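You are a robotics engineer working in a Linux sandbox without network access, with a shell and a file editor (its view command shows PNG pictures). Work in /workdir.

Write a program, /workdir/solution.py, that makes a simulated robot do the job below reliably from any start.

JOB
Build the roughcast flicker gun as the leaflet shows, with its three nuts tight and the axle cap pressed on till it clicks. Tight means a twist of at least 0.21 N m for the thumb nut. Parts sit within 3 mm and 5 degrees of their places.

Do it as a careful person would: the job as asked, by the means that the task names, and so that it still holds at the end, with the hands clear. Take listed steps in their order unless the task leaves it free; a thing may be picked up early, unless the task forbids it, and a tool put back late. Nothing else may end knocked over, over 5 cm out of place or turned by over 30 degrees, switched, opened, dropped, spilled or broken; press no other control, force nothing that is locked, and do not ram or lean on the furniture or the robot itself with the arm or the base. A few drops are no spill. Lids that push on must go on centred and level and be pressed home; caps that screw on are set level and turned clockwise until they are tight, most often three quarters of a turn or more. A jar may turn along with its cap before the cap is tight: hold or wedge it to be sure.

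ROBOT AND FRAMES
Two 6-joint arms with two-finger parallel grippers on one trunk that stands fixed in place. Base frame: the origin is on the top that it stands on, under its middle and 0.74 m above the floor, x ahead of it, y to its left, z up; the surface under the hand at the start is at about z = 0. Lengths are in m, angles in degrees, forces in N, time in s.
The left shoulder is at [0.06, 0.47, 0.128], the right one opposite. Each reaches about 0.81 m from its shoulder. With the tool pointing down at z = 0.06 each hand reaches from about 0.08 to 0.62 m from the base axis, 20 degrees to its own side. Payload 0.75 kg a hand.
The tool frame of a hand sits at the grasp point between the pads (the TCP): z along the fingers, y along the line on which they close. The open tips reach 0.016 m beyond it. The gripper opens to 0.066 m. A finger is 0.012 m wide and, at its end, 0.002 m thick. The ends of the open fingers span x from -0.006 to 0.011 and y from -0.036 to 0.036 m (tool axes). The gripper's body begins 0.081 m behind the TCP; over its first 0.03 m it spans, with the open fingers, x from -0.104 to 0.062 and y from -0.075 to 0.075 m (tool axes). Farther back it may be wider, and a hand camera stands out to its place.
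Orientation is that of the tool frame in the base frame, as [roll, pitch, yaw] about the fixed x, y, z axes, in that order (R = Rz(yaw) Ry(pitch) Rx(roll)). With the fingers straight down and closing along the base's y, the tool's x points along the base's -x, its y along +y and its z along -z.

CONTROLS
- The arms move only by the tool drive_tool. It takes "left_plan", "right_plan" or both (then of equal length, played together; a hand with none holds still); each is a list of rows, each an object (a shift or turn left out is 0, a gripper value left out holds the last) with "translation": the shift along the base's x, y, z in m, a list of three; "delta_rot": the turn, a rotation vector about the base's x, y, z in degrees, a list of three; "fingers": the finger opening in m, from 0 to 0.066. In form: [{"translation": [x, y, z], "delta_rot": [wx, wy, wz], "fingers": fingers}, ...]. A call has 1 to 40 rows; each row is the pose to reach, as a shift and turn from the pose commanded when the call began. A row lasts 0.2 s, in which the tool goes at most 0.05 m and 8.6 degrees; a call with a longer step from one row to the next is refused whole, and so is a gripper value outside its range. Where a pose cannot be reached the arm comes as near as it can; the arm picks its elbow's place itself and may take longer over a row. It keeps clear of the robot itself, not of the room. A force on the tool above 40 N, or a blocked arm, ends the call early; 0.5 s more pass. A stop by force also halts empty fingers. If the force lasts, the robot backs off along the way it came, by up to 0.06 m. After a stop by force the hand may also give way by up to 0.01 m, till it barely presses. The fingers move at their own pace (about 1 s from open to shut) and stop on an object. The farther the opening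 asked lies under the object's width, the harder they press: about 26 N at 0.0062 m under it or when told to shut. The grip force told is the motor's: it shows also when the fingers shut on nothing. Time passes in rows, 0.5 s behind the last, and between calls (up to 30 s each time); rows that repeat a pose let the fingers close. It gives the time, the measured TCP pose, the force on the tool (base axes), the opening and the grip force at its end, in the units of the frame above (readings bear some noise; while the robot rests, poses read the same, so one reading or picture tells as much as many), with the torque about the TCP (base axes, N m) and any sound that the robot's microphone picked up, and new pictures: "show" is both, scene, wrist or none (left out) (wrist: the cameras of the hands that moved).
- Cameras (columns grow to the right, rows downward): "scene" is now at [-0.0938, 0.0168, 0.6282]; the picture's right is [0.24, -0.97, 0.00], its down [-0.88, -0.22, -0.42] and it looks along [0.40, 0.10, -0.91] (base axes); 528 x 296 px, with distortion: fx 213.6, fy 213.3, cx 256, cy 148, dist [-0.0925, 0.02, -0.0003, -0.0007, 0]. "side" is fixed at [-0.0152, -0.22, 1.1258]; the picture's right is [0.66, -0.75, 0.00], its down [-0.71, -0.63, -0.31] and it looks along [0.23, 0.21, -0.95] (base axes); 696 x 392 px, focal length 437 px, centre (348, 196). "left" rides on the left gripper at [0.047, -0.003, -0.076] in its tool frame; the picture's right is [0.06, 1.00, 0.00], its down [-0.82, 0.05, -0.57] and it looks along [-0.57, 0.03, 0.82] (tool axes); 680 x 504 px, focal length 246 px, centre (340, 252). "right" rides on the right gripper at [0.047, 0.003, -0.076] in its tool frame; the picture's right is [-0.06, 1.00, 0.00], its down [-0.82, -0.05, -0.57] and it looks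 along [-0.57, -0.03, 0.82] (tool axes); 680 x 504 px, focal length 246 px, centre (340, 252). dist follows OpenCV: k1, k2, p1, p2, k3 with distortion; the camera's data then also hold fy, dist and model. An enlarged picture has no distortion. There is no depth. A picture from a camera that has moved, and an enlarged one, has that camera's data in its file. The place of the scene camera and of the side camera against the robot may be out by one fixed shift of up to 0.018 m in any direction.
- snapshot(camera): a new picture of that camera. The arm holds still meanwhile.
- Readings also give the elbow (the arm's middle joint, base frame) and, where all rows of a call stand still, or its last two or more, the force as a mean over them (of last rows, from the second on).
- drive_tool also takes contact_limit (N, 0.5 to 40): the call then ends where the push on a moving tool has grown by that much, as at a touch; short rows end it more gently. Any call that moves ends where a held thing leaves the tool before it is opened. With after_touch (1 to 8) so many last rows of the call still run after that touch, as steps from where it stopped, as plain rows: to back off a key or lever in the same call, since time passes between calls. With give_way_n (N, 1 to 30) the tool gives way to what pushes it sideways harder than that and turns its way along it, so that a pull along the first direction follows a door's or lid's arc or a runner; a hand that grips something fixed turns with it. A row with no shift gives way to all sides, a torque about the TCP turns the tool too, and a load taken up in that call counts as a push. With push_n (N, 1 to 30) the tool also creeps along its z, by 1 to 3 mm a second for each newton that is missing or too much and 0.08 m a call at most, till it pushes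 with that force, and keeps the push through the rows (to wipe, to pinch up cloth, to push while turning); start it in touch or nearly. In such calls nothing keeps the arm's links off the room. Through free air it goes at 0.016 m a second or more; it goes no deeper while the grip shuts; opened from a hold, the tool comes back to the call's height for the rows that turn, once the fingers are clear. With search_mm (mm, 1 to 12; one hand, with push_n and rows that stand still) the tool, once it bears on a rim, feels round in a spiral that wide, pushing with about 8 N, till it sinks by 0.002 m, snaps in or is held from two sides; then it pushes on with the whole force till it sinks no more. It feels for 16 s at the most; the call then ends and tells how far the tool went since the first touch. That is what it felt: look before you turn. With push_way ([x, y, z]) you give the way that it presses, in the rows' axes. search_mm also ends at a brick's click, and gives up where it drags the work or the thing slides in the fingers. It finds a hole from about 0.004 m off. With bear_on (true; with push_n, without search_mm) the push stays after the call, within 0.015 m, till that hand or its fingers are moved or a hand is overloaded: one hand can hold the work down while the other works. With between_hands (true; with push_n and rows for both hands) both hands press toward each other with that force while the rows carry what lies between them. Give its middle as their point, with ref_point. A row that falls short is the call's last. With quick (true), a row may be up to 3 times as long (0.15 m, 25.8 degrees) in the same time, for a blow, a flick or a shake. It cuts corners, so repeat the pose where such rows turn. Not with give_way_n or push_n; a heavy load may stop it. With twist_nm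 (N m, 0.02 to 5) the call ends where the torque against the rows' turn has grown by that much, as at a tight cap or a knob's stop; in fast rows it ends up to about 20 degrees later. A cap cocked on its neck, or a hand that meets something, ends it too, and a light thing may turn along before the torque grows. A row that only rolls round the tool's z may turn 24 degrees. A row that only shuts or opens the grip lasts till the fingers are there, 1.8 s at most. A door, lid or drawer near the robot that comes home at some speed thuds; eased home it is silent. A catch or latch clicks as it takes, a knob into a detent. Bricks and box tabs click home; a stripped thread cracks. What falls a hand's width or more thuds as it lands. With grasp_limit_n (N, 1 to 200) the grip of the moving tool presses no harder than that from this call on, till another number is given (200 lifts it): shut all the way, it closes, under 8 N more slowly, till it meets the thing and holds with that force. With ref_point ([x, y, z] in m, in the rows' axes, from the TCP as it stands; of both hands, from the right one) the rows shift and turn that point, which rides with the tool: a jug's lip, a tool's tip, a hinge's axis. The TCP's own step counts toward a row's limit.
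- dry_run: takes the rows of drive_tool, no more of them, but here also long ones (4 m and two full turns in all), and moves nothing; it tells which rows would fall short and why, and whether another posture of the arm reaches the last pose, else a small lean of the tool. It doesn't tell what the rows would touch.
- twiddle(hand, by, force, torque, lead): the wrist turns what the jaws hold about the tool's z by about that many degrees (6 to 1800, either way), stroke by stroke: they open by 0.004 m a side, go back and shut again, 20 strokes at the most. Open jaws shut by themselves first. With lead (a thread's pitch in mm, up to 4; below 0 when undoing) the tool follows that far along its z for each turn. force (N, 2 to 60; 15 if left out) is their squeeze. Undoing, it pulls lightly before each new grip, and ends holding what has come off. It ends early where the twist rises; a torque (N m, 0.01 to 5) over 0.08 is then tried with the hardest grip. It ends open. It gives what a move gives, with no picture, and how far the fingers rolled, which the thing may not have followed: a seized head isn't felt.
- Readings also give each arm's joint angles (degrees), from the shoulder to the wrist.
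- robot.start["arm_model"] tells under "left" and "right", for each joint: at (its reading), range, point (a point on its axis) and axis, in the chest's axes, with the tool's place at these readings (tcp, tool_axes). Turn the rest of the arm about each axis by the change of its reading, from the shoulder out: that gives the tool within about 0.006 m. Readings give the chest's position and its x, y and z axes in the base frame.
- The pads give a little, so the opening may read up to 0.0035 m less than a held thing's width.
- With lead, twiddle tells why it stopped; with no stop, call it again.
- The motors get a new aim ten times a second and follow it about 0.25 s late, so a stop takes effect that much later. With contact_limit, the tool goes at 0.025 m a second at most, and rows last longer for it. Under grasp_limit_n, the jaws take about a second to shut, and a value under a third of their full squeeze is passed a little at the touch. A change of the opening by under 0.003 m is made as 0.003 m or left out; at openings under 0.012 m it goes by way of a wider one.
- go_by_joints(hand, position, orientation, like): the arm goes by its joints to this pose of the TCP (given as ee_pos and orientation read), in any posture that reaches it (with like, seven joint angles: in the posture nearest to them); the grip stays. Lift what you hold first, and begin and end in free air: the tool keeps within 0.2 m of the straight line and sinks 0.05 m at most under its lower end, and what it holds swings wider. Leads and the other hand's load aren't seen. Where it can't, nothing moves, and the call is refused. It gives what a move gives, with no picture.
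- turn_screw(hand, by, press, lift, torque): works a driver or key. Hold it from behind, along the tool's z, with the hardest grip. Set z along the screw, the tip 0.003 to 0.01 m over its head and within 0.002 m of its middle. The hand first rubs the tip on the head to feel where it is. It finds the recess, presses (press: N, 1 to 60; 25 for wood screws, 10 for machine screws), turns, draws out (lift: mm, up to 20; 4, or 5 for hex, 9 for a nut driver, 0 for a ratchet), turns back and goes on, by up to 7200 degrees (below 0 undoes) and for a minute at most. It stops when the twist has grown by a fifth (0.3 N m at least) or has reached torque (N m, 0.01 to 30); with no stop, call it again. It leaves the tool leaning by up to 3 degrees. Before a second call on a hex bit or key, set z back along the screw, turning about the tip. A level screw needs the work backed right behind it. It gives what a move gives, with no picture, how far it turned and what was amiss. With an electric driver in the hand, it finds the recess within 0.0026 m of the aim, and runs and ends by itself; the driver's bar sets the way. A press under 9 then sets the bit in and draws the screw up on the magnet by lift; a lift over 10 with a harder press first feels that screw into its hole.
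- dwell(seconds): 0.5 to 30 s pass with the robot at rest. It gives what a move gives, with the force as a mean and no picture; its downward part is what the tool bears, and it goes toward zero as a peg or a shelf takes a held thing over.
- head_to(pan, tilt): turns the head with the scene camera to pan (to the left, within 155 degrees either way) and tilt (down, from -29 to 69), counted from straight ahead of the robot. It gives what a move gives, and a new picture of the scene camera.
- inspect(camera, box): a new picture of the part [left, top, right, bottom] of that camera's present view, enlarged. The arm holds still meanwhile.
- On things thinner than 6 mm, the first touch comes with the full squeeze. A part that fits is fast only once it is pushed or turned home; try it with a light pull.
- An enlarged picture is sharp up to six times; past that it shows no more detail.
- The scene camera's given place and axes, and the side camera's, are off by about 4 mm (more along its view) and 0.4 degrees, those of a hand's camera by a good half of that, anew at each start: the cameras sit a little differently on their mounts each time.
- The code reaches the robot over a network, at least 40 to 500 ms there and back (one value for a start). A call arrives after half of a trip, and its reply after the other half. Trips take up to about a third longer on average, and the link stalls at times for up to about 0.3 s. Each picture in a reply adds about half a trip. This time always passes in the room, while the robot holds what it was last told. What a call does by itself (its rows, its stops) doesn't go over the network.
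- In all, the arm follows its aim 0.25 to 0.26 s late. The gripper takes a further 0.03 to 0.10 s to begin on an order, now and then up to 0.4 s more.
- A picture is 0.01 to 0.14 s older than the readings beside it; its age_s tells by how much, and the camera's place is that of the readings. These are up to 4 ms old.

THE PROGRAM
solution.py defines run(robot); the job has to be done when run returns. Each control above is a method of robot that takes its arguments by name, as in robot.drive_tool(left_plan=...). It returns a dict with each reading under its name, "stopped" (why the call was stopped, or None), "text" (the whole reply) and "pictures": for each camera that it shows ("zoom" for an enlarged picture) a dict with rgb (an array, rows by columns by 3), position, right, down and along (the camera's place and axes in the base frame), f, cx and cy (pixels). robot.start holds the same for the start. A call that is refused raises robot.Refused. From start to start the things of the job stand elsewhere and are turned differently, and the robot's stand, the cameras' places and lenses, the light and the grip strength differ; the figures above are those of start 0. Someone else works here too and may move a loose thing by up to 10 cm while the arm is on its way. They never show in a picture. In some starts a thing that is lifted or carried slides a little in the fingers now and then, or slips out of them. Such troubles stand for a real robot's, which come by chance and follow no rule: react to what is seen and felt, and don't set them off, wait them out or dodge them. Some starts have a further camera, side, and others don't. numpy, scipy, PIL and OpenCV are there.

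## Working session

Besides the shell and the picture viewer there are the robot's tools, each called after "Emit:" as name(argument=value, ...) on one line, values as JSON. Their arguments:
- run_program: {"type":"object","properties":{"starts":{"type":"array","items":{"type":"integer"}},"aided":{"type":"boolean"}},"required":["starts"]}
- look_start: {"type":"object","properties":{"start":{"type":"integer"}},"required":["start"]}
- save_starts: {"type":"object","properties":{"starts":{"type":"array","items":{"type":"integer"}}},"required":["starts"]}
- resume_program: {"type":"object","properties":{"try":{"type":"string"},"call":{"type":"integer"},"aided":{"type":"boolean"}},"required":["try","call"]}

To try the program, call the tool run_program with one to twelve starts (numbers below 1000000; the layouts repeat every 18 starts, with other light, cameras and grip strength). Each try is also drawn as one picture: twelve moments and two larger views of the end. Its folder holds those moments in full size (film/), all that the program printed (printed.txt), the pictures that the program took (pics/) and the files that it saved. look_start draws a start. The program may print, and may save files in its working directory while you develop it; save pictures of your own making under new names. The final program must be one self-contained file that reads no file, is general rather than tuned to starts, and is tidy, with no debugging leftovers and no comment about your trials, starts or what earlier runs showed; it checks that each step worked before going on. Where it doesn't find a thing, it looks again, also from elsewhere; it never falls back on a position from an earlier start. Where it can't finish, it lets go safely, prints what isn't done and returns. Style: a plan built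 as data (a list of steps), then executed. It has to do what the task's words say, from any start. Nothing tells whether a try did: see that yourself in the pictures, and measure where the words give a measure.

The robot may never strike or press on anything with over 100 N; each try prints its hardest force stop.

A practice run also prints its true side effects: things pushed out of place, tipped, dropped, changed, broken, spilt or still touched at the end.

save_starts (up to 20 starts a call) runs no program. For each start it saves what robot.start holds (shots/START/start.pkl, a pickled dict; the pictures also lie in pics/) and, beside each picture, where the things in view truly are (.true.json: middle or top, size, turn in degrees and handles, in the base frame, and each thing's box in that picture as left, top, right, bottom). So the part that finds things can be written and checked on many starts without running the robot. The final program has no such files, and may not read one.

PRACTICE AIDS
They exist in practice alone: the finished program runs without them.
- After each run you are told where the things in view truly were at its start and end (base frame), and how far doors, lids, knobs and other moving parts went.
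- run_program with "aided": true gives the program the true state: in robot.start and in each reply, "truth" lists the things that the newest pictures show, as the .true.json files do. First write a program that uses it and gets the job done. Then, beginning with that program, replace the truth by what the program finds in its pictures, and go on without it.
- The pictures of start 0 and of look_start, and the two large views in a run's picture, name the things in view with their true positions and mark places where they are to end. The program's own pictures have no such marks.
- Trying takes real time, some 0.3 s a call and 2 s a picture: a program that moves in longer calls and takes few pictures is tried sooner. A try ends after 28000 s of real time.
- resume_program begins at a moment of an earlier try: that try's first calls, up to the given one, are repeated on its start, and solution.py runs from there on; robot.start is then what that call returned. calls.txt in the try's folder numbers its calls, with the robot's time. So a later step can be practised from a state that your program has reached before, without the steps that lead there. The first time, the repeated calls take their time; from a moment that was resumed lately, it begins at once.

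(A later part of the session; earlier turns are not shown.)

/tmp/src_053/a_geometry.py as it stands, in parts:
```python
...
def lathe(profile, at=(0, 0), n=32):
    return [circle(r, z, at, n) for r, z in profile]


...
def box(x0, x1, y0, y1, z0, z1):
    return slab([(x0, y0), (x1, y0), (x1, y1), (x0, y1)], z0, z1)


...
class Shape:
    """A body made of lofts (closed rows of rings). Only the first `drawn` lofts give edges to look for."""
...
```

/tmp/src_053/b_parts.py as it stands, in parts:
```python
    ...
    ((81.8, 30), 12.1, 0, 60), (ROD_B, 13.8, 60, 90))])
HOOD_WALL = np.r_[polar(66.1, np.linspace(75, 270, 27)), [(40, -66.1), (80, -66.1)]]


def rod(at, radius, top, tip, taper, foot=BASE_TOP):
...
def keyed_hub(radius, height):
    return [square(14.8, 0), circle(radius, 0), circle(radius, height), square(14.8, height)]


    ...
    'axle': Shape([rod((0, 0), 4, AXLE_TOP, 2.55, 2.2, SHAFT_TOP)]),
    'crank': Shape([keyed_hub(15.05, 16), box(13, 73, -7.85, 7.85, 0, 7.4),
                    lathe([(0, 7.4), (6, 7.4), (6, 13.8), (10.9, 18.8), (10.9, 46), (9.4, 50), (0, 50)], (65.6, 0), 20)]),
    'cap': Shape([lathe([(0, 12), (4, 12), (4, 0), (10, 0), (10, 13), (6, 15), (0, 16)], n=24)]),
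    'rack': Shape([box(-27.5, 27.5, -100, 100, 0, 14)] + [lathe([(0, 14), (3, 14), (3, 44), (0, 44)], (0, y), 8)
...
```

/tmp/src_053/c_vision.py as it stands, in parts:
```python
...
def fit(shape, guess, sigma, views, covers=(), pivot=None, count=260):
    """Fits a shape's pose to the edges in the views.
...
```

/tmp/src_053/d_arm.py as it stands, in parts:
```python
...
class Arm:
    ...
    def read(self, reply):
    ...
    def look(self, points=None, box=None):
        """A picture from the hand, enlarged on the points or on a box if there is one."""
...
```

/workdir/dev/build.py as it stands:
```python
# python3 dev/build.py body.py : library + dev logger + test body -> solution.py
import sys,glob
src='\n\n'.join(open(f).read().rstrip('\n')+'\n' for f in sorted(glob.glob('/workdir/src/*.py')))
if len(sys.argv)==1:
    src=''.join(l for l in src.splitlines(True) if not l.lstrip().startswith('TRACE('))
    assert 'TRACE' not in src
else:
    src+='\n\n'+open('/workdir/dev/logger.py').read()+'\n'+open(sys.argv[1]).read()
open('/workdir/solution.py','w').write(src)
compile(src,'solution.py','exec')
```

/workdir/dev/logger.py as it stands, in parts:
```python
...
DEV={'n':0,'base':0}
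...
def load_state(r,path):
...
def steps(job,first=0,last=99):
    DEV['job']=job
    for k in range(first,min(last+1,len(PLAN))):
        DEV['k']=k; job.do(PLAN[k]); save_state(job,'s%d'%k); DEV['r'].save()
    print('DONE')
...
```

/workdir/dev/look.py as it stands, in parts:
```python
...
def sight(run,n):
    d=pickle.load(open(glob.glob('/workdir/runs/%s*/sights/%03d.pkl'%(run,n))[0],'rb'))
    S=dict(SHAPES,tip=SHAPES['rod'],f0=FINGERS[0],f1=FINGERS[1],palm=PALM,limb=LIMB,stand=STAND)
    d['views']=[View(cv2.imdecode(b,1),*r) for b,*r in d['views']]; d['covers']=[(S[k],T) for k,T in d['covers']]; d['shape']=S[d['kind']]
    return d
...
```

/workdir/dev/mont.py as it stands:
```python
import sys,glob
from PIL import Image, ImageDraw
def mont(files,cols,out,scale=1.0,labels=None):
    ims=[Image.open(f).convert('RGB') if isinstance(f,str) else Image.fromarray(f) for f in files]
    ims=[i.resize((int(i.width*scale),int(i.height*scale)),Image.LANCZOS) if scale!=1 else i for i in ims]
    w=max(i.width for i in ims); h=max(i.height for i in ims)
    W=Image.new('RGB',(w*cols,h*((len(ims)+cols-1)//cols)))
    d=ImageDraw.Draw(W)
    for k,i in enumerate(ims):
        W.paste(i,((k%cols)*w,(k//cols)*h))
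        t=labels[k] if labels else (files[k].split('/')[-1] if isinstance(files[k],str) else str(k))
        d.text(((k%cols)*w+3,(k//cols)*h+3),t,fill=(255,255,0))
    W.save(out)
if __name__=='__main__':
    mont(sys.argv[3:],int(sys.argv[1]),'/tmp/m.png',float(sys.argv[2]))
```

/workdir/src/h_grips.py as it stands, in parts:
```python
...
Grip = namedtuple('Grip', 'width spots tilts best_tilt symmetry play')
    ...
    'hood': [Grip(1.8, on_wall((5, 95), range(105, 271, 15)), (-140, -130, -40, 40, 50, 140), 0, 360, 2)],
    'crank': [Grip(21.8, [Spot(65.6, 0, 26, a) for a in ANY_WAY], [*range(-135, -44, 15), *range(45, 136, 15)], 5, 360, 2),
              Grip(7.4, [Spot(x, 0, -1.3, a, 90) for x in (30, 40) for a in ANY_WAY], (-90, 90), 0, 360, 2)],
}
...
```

```bash
cd /workdir && cat > /tmp/c1.py <<'EOF'
exec(open('/workdir/dev/look.py').read())
import re
S=[]
for run in sorted(glob.glob('/workdir/runs/04[0-2]_*'))[::2]:
    try: L=open(run+'/trace.txt').read()
    except: continue
    for n in re.findall(r'sight#(\d+) crank',L)[:3]:
        try: S.append(('up',sight(run.split('/')[-1],int(n))))
        except Exception as e: pass
S=S[::2][:24]
for n in (2,3,4,5): S.append(('ly',sight('055_start105',n)))
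print(len(S))
def make(hub=15.05,hh=16,end=73,w=7.85,t=7.4,neck=6,z1=13.8,z2=18.8,R=10.9,z3=46,r4=9.4,top=50,kx=65.6,smooth=False):
    prof=[(0,t),(neck,t),(neck,z1),(R,z2),(R,z3),(r4,top),(0,top)]
    if smooth:
        prof=[(0,t),(neck,t),(neck,z1-1),(neck+0.7,z1+0.7),(R-0.7,z2-0.7),(R,z2+1),(R,z3),(r4,top),(0,top)]
    return Shape([keyed_hub(hub,hh),box(13,end,-w,w,0,t),lathe(prof,(kx,0),20)])
def ev(**kw):
    sh=make(**kw); r={'up':[],'ly':[]}
    for k,d in S:
        f=fit(sh,d['pose'],(.5,.5,.5,.5,.5,.5),d['views'],d['covers']); r[k].append(f.merit)
    print(kw,'up %.3f min %.2f'%(np.mean(r['up']),min(r['up'])),'ly',np.round(r['ly'],2),flush=True)
    return np.mean(r['up'])+np.mean(r['ly'])
base=dict(hub=15.05,hh=16,end=73,w=7.85,t=7.4,neck=6,z1=13.8,z2=18.8,R=10.9,z3=46,r4=9.4,top=50,kx=65.6)
cur={}
best=ev(); s=ev(smooth=True)
if s>best: best=s; cur['smooth']=True
for rnd,st in enumerate((0.7,0.35)):
  for k in base:
    for sg in (1,-1):
        ok=False
        while True:
            c=dict(cur); c[k]=round(cur.get(k,base[k])+sg*st*(0.4 if k in('hub','w','R','kx','hh','t') else 1),2)
            s=ev(**c)
            if s>best+0.004: best,cur,ok=s,c,True
            else: break
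        if ok: break
print('BEST',cur); ev(**cur)
EOF
timeout 560 python3 /tmp/c1.py 2>&1 | tail -70
```

```text
22
{} up 1.208 min 0.85 ly [1.06 0.99 1.02 1.11]
{'smooth': True} up 1.215 min 0.85 ly [1.15 1.03 1.04 1.2 ]
{'smooth': True, 'hub': 15.33} up 1.134 min 0.83 ly [1.11 0.98 1.01 1.18]
{'smooth': True, 'hub': 14.77} up 1.179 min 0.91 ly [1.11 1.   1.04 1.2 ]
{'smooth': True, 'hh': 16.28} up 1.217 min 0.85 ly [1.09 1.03 0.98 1.15]
{'smooth': True, 'hh': 15.72} up 1.215 min 0.88 ly [1.2  1.08 1.08 1.19]
{'smooth': True, 'hh': 15.44} up 1.198 min 0.92 ly [1.24 1.06 1.12 1.12]
{'smooth': True, 'hh': 15.72, 'end': 73.7} up 1.209 min 0.87 ly [1.21 1.06 1.08 1.2 ]
{'smooth': True, 'hh': 15.72, 'end': 72.3} up 1.207 min 0.88 ly [1.19 1.02 1.05 1.14]
{'smooth': True, 'hh': 15.72, 'w': 8.13} up 1.181 min 0.91 ly [1.19 1.09 1.12 1.2 ]
{'smooth': True, 'hh': 15.72, 'w': 7.57} up 1.215 min 0.89 ly [1.18 1.07 1.08 1.18]
{'smooth': True, 'hh': 15.72, 't': 7.68} up 1.203 min 0.88 ly [1.24 1.13 1.13 1.26]
{'smooth': True, 'hh': 15.72, 't': 7.96} up 1.202 min 0.87 ly [1.11 1.02 1.05 1.07]
{'smooth': True, 'hh': 15.72, 't': 7.68, 'neck': 6.7} up 1.210 min 0.91 ly [1.2  1.09 1.06 1.24]
{'smooth': True, 'hh': 15.72, 't': 7.68, 'neck': 5.3} up 1.216 min 0.89 ly [1.21 1.07 1.09 1.25]
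{'smooth': True, 'hh': 15.72, 't': 7.68, 'z1': 14.5} up 1.203 min 0.87 ly [1.22 1.13 1.12 1.25]
{'smooth': True, 'hh': 15.72, 't': 7.68, 'z1': 13.1} up 1.215 min 0.88 ly [1.23 1.13 1.12 1.26]
{'smooth': True, 'hh': 15.72, 't': 7.68, 'z1': 12.4} up 1.212 min 0.87 ly [1.24 1.14 1.15 1.26]
{'smooth': True, 'hh': 15.72, 't': 7.68, 'z1': 11.7} up 1.211 min 0.89 ly [1.25 1.16 1.14 1.27]
{'smooth': True, 'hh': 15.72, 't': 7.68, 'z1': 11.0} up 1.218 min 0.88 ly [1.24 1.14 1.15 1.24]
{'smooth': True, 'hh': 15.72, 't': 7.68, 'z1': 11.7, 'z2': 19.5} up 1.208 min 0.89 ly [1.24 1.14 1.12 1.24]
{'smooth': True, 'hh': 15.72, 't': 7.68, 'z1': 11.7, 'z2': 18.1} up 1.219 min 0.88 ly [1.26 1.14 1.17 1.27]
{'smooth': True, 'hh': 15.72, 't': 7.68, 'z1': 11.7, 'z2': 17.4} up 1.220 min 0.87 ly [1.29 1.2  1.2  1.27]
{'smooth': True, 'hh': 15.72, 't': 7.68, 'z1': 11.7, 'z2': 16.7} up 1.211 min 0.88 ly [1.27 1.17 1.15 1.27]
{'smooth': True, 'hh': 15.72, 't': 7.68, 'z1': 11.7, 'z2': 17.4, 'R': 11.18} up 1.208 min 0.84 ly [1.25 1.26 1.21 1.24]
{'smooth': True, 'hh': 15.72, 't': 7.68, 'z1': 11.7, 'z2': 17.4, 'R': 10.62} up 1.208 min 0.90 ly [1.17 1.06 1.03 1.1 ]
{'smooth': True, 'hh': 15.72, 't': 7.68, 'z1': 11.7, 'z2': 17.4, 'z3': 46.7} up 1.218 min 0.91 ly [1.29 1.2  1.21 1.28]
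{'smooth': True, 'hh': 15.72, 't': 7.68, 'z1': 11.7, 'z2': 17.4, 'z3': 45.3} up 1.217 min 0.90 ly [1.29 1.2  1.19 1.27]
{'smooth': True, 'hh': 15.72, 't': 7.68, 'z1': 11.7, 'z2': 17.4, 'r4': 10.1} up 1.211 min 0.93 ly [1.29 1.2  1.18 1.29]
{'smooth': True, 'hh': 15.72, 't': 7.68, 'z1': 11.7, 'z2': 17.4, 'r4': 8.7} up 1.217 min 0.82 ly [1.31 1.19 1.19 1.28]
{'smooth': True, 'hh': 15.72, 't': 7.68, 'z1': 11.7, 'z2': 17.4, 'top': 50.7} up 1.206 min 0.85 ly [1.28 1.19 1.2  1.23]
{'smooth': True, 'hh': 15.72, 't': 7.68, 'z1': 11.7, 'z2': 17.4, 'top': 49.3} up 1.217 min 0.88 ly [1.33 1.23 1.21 1.28]
{'smooth': True, 'hh': 15.72, 't': 7.68, 'z1': 11.7, 'z2': 17.4, 'top': 48.6} up 1.205 min 0.94 ly [1.31 1.22 1.2  1.26]
{'smooth': True, 'hh': 15.72, 't': 7.68, 'z1': 11.7, 'z2': 17.4, 'top': 49.3, 'kx': 65.88} up 1.224 min 0.90 ly [1.32 1.2  1.22 1.19]
{'smooth': True, 'hh': 15.72, 't': 7.68, 'z1': 11.7, 'z2': 17.4, 'top': 49.3, 'kx': 65.32} up 1.208 min 0.90 ly [1.29 1.2  1.18 1.23]
{'smooth': True, 'hh': 15.72, 't': 7.68, 'z1': 11.7, 'z2': 17.4, 'top': 49.3, 'hub': 15.19} up 1.189 min 0.85 ly [1.31 1.21 1.2  1.23]
{'smooth': True, 'hh': 15.72, 't': 7.68, 'z1': 11.7, 'z2': 17.4, 'top': 49.3, 'hub': 14.91} up 1.219 min 0.92 ly [1.31 1.25 1.22 1.24]
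{'smooth': True, 'hh': 15.86, 't': 7.68, 'z1': 11.7, 'z2': 17.4, 'top': 49.3} up 1.221 min 0.89 ly [1.33 1.24 1.21 1.28]
{'smooth': True, 'hh': 15.58, 't': 7.68, 'z1': 11.7, 'z2': 17.4, 'top': 49.3} up 1.220 min 0.93 ly [1.33 1.23 1.17 1.24]
{'smooth': True, 'hh': 15.72, 't': 7.68, 'z1': 11.7, 'z2': 17.4, 'top': 49.3, 'end': 73.35} up 1.221 min 0.88 ly [1.32 1.24 1.15 1.26]
{'smooth': True, 'hh': 15.72, 't': 7.68, 'z1': 11.7, 'z2': 17.4, 'top': 49.3, 'end': 72.65} up 1.210 min 0.89 ly [1.33 1.19 1.15 1.21]
{'smooth': True, 'hh': 15.72, 't': 7.68, 'z1': 11.7, 'z2': 17.4, 'top': 49.3, 'w': 7.99} up 1.205 min 0.88 ly [1.32 1.23 1.23 1.28]
{'smooth': True, 'hh': 15.72, 't': 7.68, 'z1': 11.7, 'z2': 17.4, 'top': 49.3, 'w': 7.71} up 1.215 min 0.89 ly [1.31 1.24 1.21 1.28]
{'smooth': True, 'hh': 15.72, 't': 7.82, 'z1': 11.7, 'z2': 17.4, 'top': 49.3} up 1.213 min 0.85 ly [1.25 1.18 1.18 1.18]
{'smooth': True, 'hh': 15.72, 't': 7.54, 'z1': 11.7, 'z2': 17.4, 'top': 49.3} up 1.216 min 0.89 ly [1.31 1.23 1.21 1.28]
{'smooth': True, 'hh': 15.72, 't': 7.68, 'z1': 11.7, 'z2': 17.4, 'top': 49.3, 'neck': 6.35} up 1.211 min 0.89 ly [1.28 1.16 1.18 1.26]
{'smooth': True, 'hh': 15.72, 't': 7.68, 'z1': 11.7, 'z2': 17.4, 'top': 49.3, 'neck': 5.65} up 1.222 min 0.90 ly [1.31 1.19 1.17 1.28]
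{'smooth': True, 'hh': 15.72, 't': 7.68, 'z1': 12.05, 'z2': 17.4, 'top': 49.3} up 1.219 min 0.88 ly [1.32 1.24 1.24 1.27]
{'smooth': True, 'hh': 15.72, 't': 7.68, 'z1': 12.4, 'z2': 17.4, 'top': 49.3} up 1.219 min 0.90 ly [1.31 1.21 1.25 1.28]
{'smooth': True, 'hh': 15.72, 't': 7.68, 'z1': 12.05, 'z2': 17.75, 'top': 49.3} up 1.220 min 0.89 ly [1.29 1.22 1.25 1.27]
{'smooth': True, 'hh': 15.72, 't': 7.68, 'z1': 12.05, 'z2': 17.05, 'top': 49.3} up 1.214 min 0.90 ly [1.32 1.23 1.22 1.28]
{'smooth': True, 'hh': 15.72, 't': 7.68, 'z1': 12.05, 'z2': 17.4, 'top': 49.3, 'R': 11.04} up 1.222 min 0.88 ly [1.34 1.3  1.26 1.27]
{'smooth': True, 'hh': 15.72, 't': 7.68, 'z1': 12.05, 'z2': 17.4, 'top': 49.3, 'R': 11.18} up 1.213 min 0.92 ly [1.29 1.32 1.26 1.24]
{'smooth': True, 'hh': 15.72, 't': 7.68, 'z1': 12.05, 'z2': 17.4, 'top': 49.3, 'R': 11.04, 'z3': 46.35} up 1.224 min 0.93 ly [1.34 1.31 1.26 1.27]
{'smooth': True, 'hh': 15.72, 't': 7.68, 'z1': 12.05, 'z2': 17.4, 'top': 49.3, 'R': 11.04, 'z3': 46.7} up 1.221 min 0.91 ly [1.34 1.31 1.27 1.28]
{'smooth': True, 'hh': 15.72, 't': 7.68, 'z1': 12.05, 'z2': 17.4, 'top': 49.3, 'R': 11.04, 'z3': 46.35, 'r4': 9.75} up 1.214 min 0.94 ly [1.33 1.3  1.28 1.29]
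{'smooth': True, 'hh': 15.72, 't': 7.68, 'z1': 12.05, 'z2': 17.4, 'top': 49.3, 'R': 11.04, 'z3': 46.35, 'r4': 9.05} up 1.209 min 0.83 ly [1.34 1.3  1.25 1.28]
{'smooth': True, 'hh': 15.72, 't': 7.68, 'z1': 12.05, 'z2': 17.4, 'top': 49.65, 'R': 11.04, 'z3': 46.35} up 1.226 min 0.88 ly [1.3  1.24 1.27 1.28]
{'smooth': True, 'hh': 15.72, 't': 7.68, 'z1': 12.05, 'z2': 17.4, 'top': 48.95, 'R': 11.04, 'z3': 46.35} up 1.209 min 0.92 ly [1.31 1.31 1.25 1.28]
{'smooth': True, 'hh': 15.72, 't': 7.68, 'z1': 12.05, 'z2': 17.4, 'top': 49.3, 'R': 11.04, 'z3': 46.35, 'kx': 65.74} up 1.218 min 0.86 ly [1.32 1.31 1.23 1.26]
{'smooth': True, 'hh': 15.72, 't': 7.68, 'z1': 12.05, 'z2': 17.4, 'top': 49.3, 'R': 11.04, 'z3': 46.35, 'kx': 65.46} up 1.212 min 0.91 ly [1.32 1.29 1.26 1.26]
BEST {'smooth': True, 'hh': 15.72, 't': 7.68, 'z1': 12.05, 'z2': 17.4, 'top': 49.3, 'R': 11.04, 'z3': 46.35}
{'smooth': True, 'hh': 15.72, 't': 7.68, 'z1': 12.05, 'z2': 17.4, 'top': 49.3, 'R': 11.04, 'z3': 46.35} up 1.224 min 0.93 ly [1.34 1.31 1.26 1.27]
```

```bash
cd /workdir && python3 - <<'EOF'
p='src/b_parts.py'; s=open(p).read()
old=s[s.index("    'crank': Shape("):s.index("    'cap': Shape(")]
new="""    'crank': Shape([keyed_hub(15, 15.75), box(13, 73, -7.8, 7.8, 0, 7.65), lathe(KNOB, (65.6, 0), 20)]),
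"""
s=s.replace(old,new)
s=s.replace("""(40, -66.1), (80, -66.1)]]
""","""(40, -66.1), (80, -66.1)]]
KNOB = [(0, 7.65), (6, 7.65), (6, 11), (6.7, 12.75), (10.3, 16.7), (11, 18.4), (11, 46.4), (9.4, 49.3), (0, 49.3)]
""")
open(p,'w').write(s)
p='src/h_grips.py'; s=open(p).read()
s=s.replace("Grip(21.8, [Spot","Grip(22, [Spot").replace("Grip(7.4, [Spot","Grip(7.6, [Spot")
open(p,'w').write(s)
EOF
cat > /tmp/body.py <<'EOF'
def go(r):
    job=load_state(r,'/workdir/runs/055_start105/state_s6.pkl'); DEV['base']=250
    steps(job,7)
EOF
python3 dev/build.py /tmp/body.py && echo ok
```

```text
ok
```

Emit:
resume_program(try="055_start105", call=250, aided=true)

```text
start 105: the program ran to its end; ended at 1880 s after 883 calls; force stops 0; side effects: none; picture: runs/056_start105/film.png
truly, at the start (base frame, m): flicker gun frame middle [0.341, 0.043, 0.085], turned -84.0 degrees; square shaft middle [0.315, 0.46, 0.092], turned -90.0 degrees; spring comb wheel middle [0.262, 0.242, 0.009], turned -91.0 degrees; nylon spacer middle [0.47, -0.399, 0.006], turned -111.0 degrees; spring comb wheel middle [0.065, 0.315, 0.009], turned 92.0 degrees; nylon spacer middle [0.148, -0.144, 0.006], turned 126.0 degrees; spring comb wheel middle [0.254, -0.14, 0.009], turned -82.0 degrees; nylon spacer middle [0.098, -0.275, 0.006], turned 105.0 degrees; spring comb wheel middle [0.316, -0.457, 0.009], turned -5.0 degrees; flicker bar middle [0.38, 0.46, 0.07], turned -90.0 degrees; wooden carrying handle middle [0.563, 0.36, 0.056], turned -178.0 degrees; curved hood middle [0.426, -0.259, 0.056], turned -97.0 degrees; upper side plate middle [0.423, 0.281, 0.013], turned -91.0 degrees; crank middle [0.485, -0.007, 0.025], turned -90.0 degrees; thumb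 nut middle [0.192, 0.085, 0.007], turned -107.0 degrees; thumb nut middle [0.166, 0.218, 0.007], turned 22.0 degrees
truly, at the end (base frame, m): flicker gun frame middle [0.347, 0.049, 0.085], turned -83.0 degrees; square shaft middle [0.344, 0.043, 0.082], turned -174.0 degrees; spring comb wheel middle [0.345, 0.043, 0.016], turned -85.0 degrees; nylon spacer middle [0.345, 0.043, 0.061], turned -53.0 degrees; spring comb wheel middle [0.345, 0.043, 0.106], turned 7.0 degrees; nylon spacer middle [0.345, 0.043, 0.031], turned 158.0 degrees; spring comb wheel middle [0.345, 0.043, 0.046], turned -83.0 degrees; nylon spacer middle [0.344, 0.043, 0.091], turned -24.0 degrees; spring comb wheel middle [0.345, 0.043, 0.076], turned 96.0 degrees; wooden carrying handle middle [0.408, 0.137, 0.06], turned 151.0 degrees; curved hood middle [0.344, 0.032, 0.06], turned -83.0 degrees; upper side plate middle [0.348, 0.05, 0.13], turned -83.0 degrees; crank middle [0.348, 0.011, 0.167], turned -84.0 degrees; thumb nut middle [0.417, 0.033, 0.128], turned -151.0 degrees; thumb nut middle [0.408, 0.136, 0.128], turned -2.0 degrees; thumb nut middle [0.281, -0.046, 0.128], turned 14.0 degrees
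tighten the first nut: it bears 0.34 N m
tighten the second nut: the nut slid out of the fingers
tighten the second nut: it bears 0.27 N m
tighten the third nut: it bears 0.34 N m
DONE
wall 1485 cpu 137 calls 883
```

```bash
cd /workdir && grep -n "STATE s2[0-1]\|TROUBLE\|detour\|==" runs/056_start105/trace.txt | tail -30; awk '/STATE s20/,/STATE s21/' runs/056_start105/trace.txt | cut -c1-170 | head -120
```

```text
1:250 465s == first wheel left 2.79 <264.0 237.6 0.0 y-0.4 t0.0> <0.3 -0.5 27.6 y-60.0 t170.0> -270 66.00
21:279 514s == first spacer left 2.43 <147.7 -149.0 -0.0 y0.0 t0.0> <0.0 1.4 20.6 y-90.0 t160.0> -240 42.00
38:304 551s == second wheel right 2.31 <253.5 -144.7 0.0 y6.2 t0.0> <-0.7 -1.2 28.1 y60.0 t160.0> 90 24.00
54:328 595s == second spacer right 1.41 <468.6 -404.9 0.0 y0.0 t0.0> <-1.4 -0.4 20.6 y15.0 t160.0> 135 12.00
73:355 643s == third wheel right 1.40 <314.2 -461.5 0.0 y-6.1 t0.0> <-1.2 0.7 28.1 y-30.0 t160.0> -180 0.00
93:383 694s == third spacer right 1.49 <97.3 -279.0 -0.0 y-0.0 t0.0> <1.4 0.4 20.6 y-165.0 t160.0> -45 0.00
113:412 742s == fourth wheel left 2.59 <67.5 311.6 0.0 y1.5 t0.0> <-0.0 -6.1 26.4 y-90.0 t160.0> 0 0.00
136:446 796s == handle left 0.04 <565.6 353.8 -0.0 y0.0 t0.0> <-1.4 0.4 93.6 y-15.0 t160.0> -315 0.00
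160:480 854s == flicker bar left 1.05 <383.4 455.1 13.9 y0.0 t0.0> <-3.3 0.0 116.6 y0.0 t150.0> 15 6.00
180:509 901s == hood right 3.46 <427.0 -254.5 -0.1 y-97.3 t0.0> <-13.9 -64.7 110.6 y165.0 t150.0> -360 0.00
197:538 945s == upper plate left 0.21 <421.7 270.3 -0.0 y-91.1 t0.0> <0.5 0.3 26.1 y30.0 t170.0> 0 0.00
218:571 993s == set on the first nut left 0.07 <168.1 213.6 0.0 y-3.8 t0.0> <0.6 -2.4 19.0 y0.0 t180.0> -240 0.00
305:722 1218s == set on the second nut left 1.43 <193.3 80.7 0.0 y1.1 t0.0> <-0.4 1.4 20.6 y-75.0 t160.0> -270 0.00
323:749 1261s STATE s20 749
367:838 1412s TROUBLE tighten the second nut the nut slid out of the fingers
416:931 1519s STATE s21 931
417:931 1519s == set on the third nut right 0.66 <202.0 -38.9 0.0 y-3.2 t0.0> <-4.2 -1.1 19.2 y-165.0 t170.0> -60 0.00
483:1051 1718s detour crank inf (left 5.13 <160.0 80.0 0.0 y97.0 t0.0>)
492:1071 1771s == crank left 0.60 <160.0 78.4 -1.5 y97.5 t0.2> <0.1 0.5 25.1 y75.0 t170.0> 0 0.00
509:1097 1820s == axle cap right 2.15 <114.2 -207.5 -0.0 y-0.0 t0.0> <-1.4 0.4 21.6 y-15.0 t160.0> -195 0.00
749 1261s STATE s20 749
757 1272s sight#88 nut <414.3 19.6 128.2 y4.9 t0.2> d [ 1.2 -0.8  0.2 -0.2 -0.1 -0.4] m 0.70/0.68 seen 0.96
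758 1274s regrip [-1.1   3.13  1.97] 6.05
759 1276s regrip [-2.62  3.39  4.61] 5.58
760 1277s regrip [-2.83  3.1   7.28] 4.77
762 1280s stroke -107.89 -0.31 23.80 [ 3.2 -0.7 -0.3] True
768 1285s sight#89 nut <416.9 27.4 127.8 y-48.9 t0.3> d [-4.6  6.8 -0.4 -0.1 -0.3  3.3] m 0.67/0.61 seen 0.99
769 1287s regrip [-1.56 -1.57  3.51] 4.04
770 1289s regrip [-2.21 -0.32  3.66] 3.53
771 1290s regrip [ 0.54 -0.07  1.38] 4.44
773 1296s stroke 165.06 0.08 25.40 [ 1.7 -4.7  5.6] False
778 1302s sight#90 nut <417.0 27.5 126.6 y-29.5 t0.1> d [  0.1   0.1  -1.2  -0.1  -0.1 -10.9] m 0.74/0.69 seen 0.94
779 1305s regrip [-1.74 -4.47  3.  ] 3.98
780 1306s regrip [ 0.72 -0.5  -0.62] 4.97
782 1312s stroke 164.26 0.13 25.40 [-1.5 -0.1  1.3] False
787 1318s sight#91 nut <417.4 27.1 125.7 y15.6 t0.1> d [ 0.4 -0.3 -0.8 -0.1 -0.1 14.4] m 0.71/0.68 seen 0.95
788 1320s regrip [0.04 2.18 0.22] 4.27
790 1326s stroke 164.49 0.11 25.40 [ 1.  -3.3  4.7] False
795 1332s sight#92 nut <417.2 27.5 124.4 y60.0 t0.1> d [ 0.1  0.3 -1.4 -0.1  0.  13.7] m 0.74/0.68 seen 0.94
796 1335s regrip [0.99 0.92 1.92] 3.74
798 1341s stroke 164.47 0.08 25.40 [ 4.4 -6.6  5.2] False
803 1347s sight#93 nut <417.5 27.2 123.4 y105.3 t0.1> d [-0.3 -0.3 -0.9 -0.1  0.1 14.7] m 0.75/0.70 seen 0.97
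804 1349s regrip [-0.76 -1.37 -3.55] 4.44
805 1351s regrip [ 0.38 -1.41 -0.83] 3.87
807 1356s stroke 164.47 0.08 25.40 [ 0.6 -2.1  2.5] False
812 1362s sight#94 nut <417.6 27.3 122.5 y150.9 t0.1> d [ 0.  -0.2 -0.9  0.   0.1 14.8] m 0.73/0.68 seen 0.94
813 1365s regrip [ 1.52 -2.65 -3.24] 4.76
814 1366s regrip [-2.69 -1.77  5.44] 3.58
815 1368s regrip [-1.06 -1.39  2.27] 3.30
817 1372s stroke -110.32 0.12 25.40 [ 4.5 -6.7  7.5] False
818 1374s stroke -55.44 0.15 25.40 [-1.8  1.9  1.7] False
819 1376s stroke -0.34 0.09 25.40 [-3.3  4.2  0.3] False
820 1379s stroke 54.72 0.09 25.40 [ 3.6 -4.1  6.7] False
821 1381s stroke 109.69 0.06 25.40 [ 4.5 -7.4  8. ] False
822 1383s stroke 164.75 0.13 25.40 [-2.6  1.   0.1] False
827 1389s sight#95 nut <417.8 27.1 121.3 y-165.6 t0.2> d [-0.3  0.2 -1.2  0.1  0.2 13.1] m 0.69/0.63 seen 0.87
828 1392s regrip [ 1.68  1.55 -1.25] 4.16
829 1393s regrip [ 3.08  0.41 -1.97] 4.51
830 1394s regrip [0.74 0.11 1.24] 4.08
832 1398s stroke -110.27 0.12 25.70 [ 0.8 -2.4  3.9] False
833 1401s stroke -55.23 0.15 25.40 [-2.1  0.5  6.2] False
834 1403s stroke -0.29 0.12 25.40 [-3.   2.5  3.6] False
835 1406s stroke 54.31 0.24 25.70 [-5.3  7.9  0.5] False
836 1409s stroke 99.05 -0.06 0.00 [ 5.2 -6.1  2.4] True
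838 1412s TROUBLE tighten the second nut the nut slid out of the fingers
842 1420s sight#96 plate <344.2 37.7 116.7 y-81.5 t0.1> d [ 1.2 -1.  -0.3 -0.1  0.   3.2] m 0.78/0.76 seen 0.80
858 1420s survey#97 gone new missing [] {}
866 1442s sight#98 nut <417.4 27.2 120.6 y-63.9 t0.1> d [ 2.4 -1.1 -0.7  0.  -0.1  2.5] m 0.71/0.65 seen 0.88
867 1445s regrip [-3.77  1.7  -0.83] 3.96
868 1446s regrip [-3.84  1.68  2.52] 3.29
869 1448s regrip [-2.71 -0.53  2.88] 3.43
871 1452s stroke -116.65 -0.16 25.70 [ 0.7 -2.   1.9] True
877 1457s sight#99 nut <417.1 27.1 120.5 y-105.2 t0.1> d [ 0.2 -0.3 -0.1 -0.   0.1  6.6] m 0.66/0.65 seen 0.91
878 1459s regrip [ 3.18 -1.99  2.86] 3.31
879 1460s regrip [ 2.25 -1.07  2.89] 3.73
880 1462s regrip [ 2.61 -0.44  2.87] 3.97
882 1464s tighten 0.18
883 1465s tighten 0.32
884 1466s tighten 0.40
885 1467s tighten 0.35
886 1468s tighten 0.42
887 1469s tighten 0.39
888 1470s tighten 0.18
889 1471s tighten 0.36
890 1472s tighten 0.21
891 1473s tighten 0.27
892 1474s tighten 0.28
893 1475s tighten 0.32
894 1476s tighten 0.31
895 1477s tighten 0.36
900 1482s sight#100 nut <419.6 25.6 120.4 y-90.4 t0.1> d [ 0.8  2.8 -0.1  0.1 -0.  14.8] m 0.73/0.69 seen 0.73
901 1484s regrip [-3.74  1.11  3.55] 3.47
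902 1486s regrip [-1.93  1.42  3.46] 3.91
903 1487s regrip [-1.97  1.73  3.62] 3.73
905 1491s stroke -143.63 -0.17 25.40 [ 5.3 -7.7  2.6] True
911 1496s sight#101 nut <419.2 25.7 120.7 y-121.0 t0.0> d [ 0.1 -0.4  0.3 -0.   0.  -9.4] m 0.64/0.62 seen 0.92
912 1498s regrip [-0.96  0.3   2.87] 4.05
913 1500s regrip [ 0.01 -1.28 -4.65] 4.98
914 1501s regrip [-3.71 -1.8  -2.77] 4.95
916 1503s tighten 0.20
917 1504s tighten 0.15
918 1505s tighten 0.13
919 1506s tighten 0.06
920 1507s tighten 0.23
921 1508s tighten 0.52
922 1509s tighten 0.39
923 1510s tighten 0.36
924 1511s tighten 0.37
925 1512s tighten 0.31
926 1513s tighten 0.22
927 1514s tighten 0.15
928 1515s tighten 0.15
929 1516s tighten 0.10
931 1519s STATE s21 931
```

View /workdir/runs/056_start105/film.png

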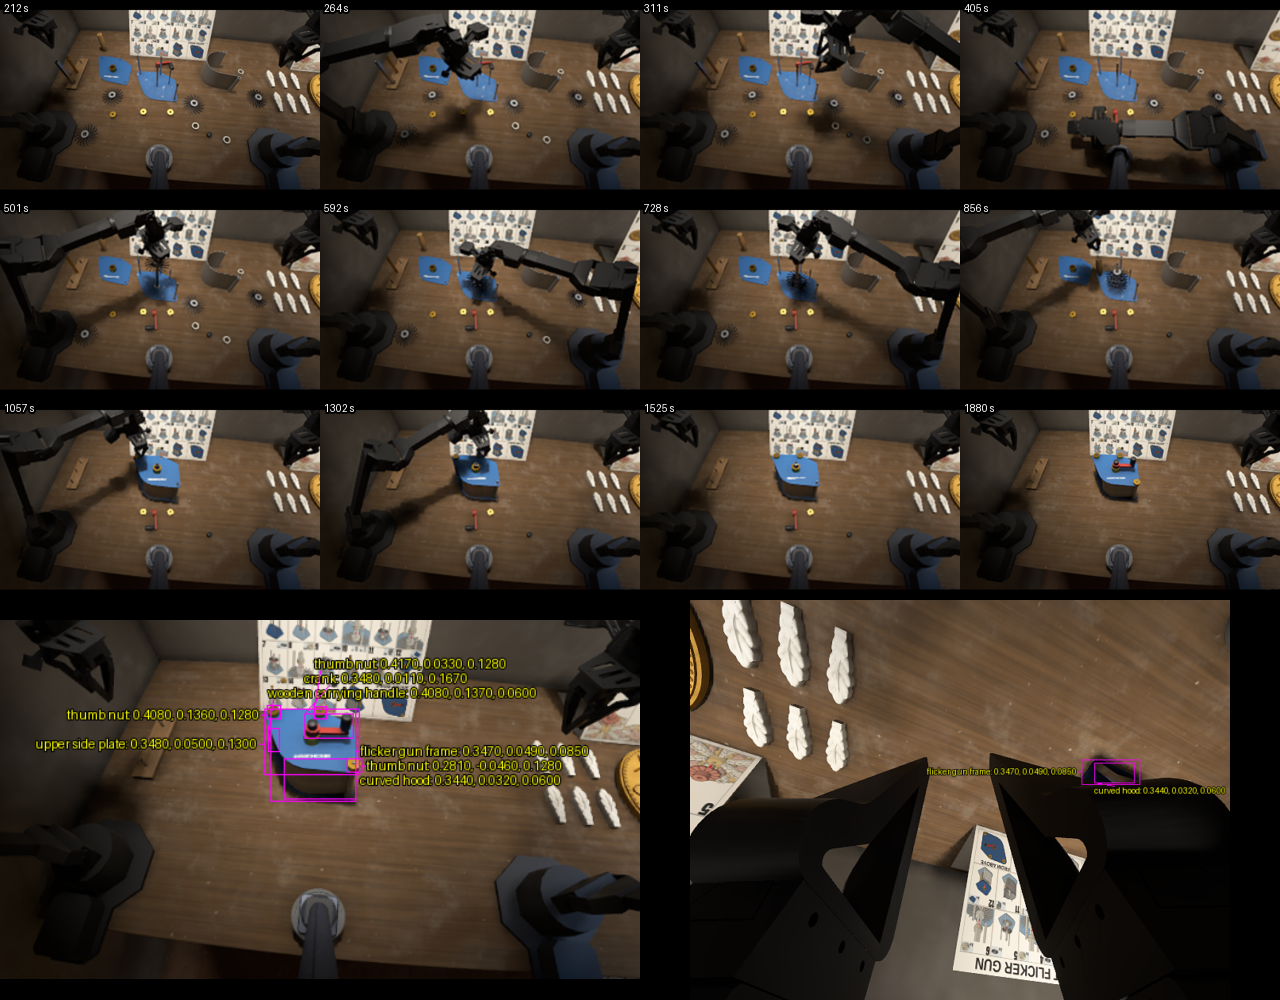

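```bash
cd /workdir && python3 dev/build.py && cp solution.py /tmp/final_c.py && rm -rf /tmp/src_057 && cp -r src /tmp/src_057 && wc -l solution.py && awk 'length>125' solution.py | wc -l && python3 -m pyflakes solution.py 2>&1 | head
```

```text
2083 solution.py
1
python3.13: No module named pyflakes
```

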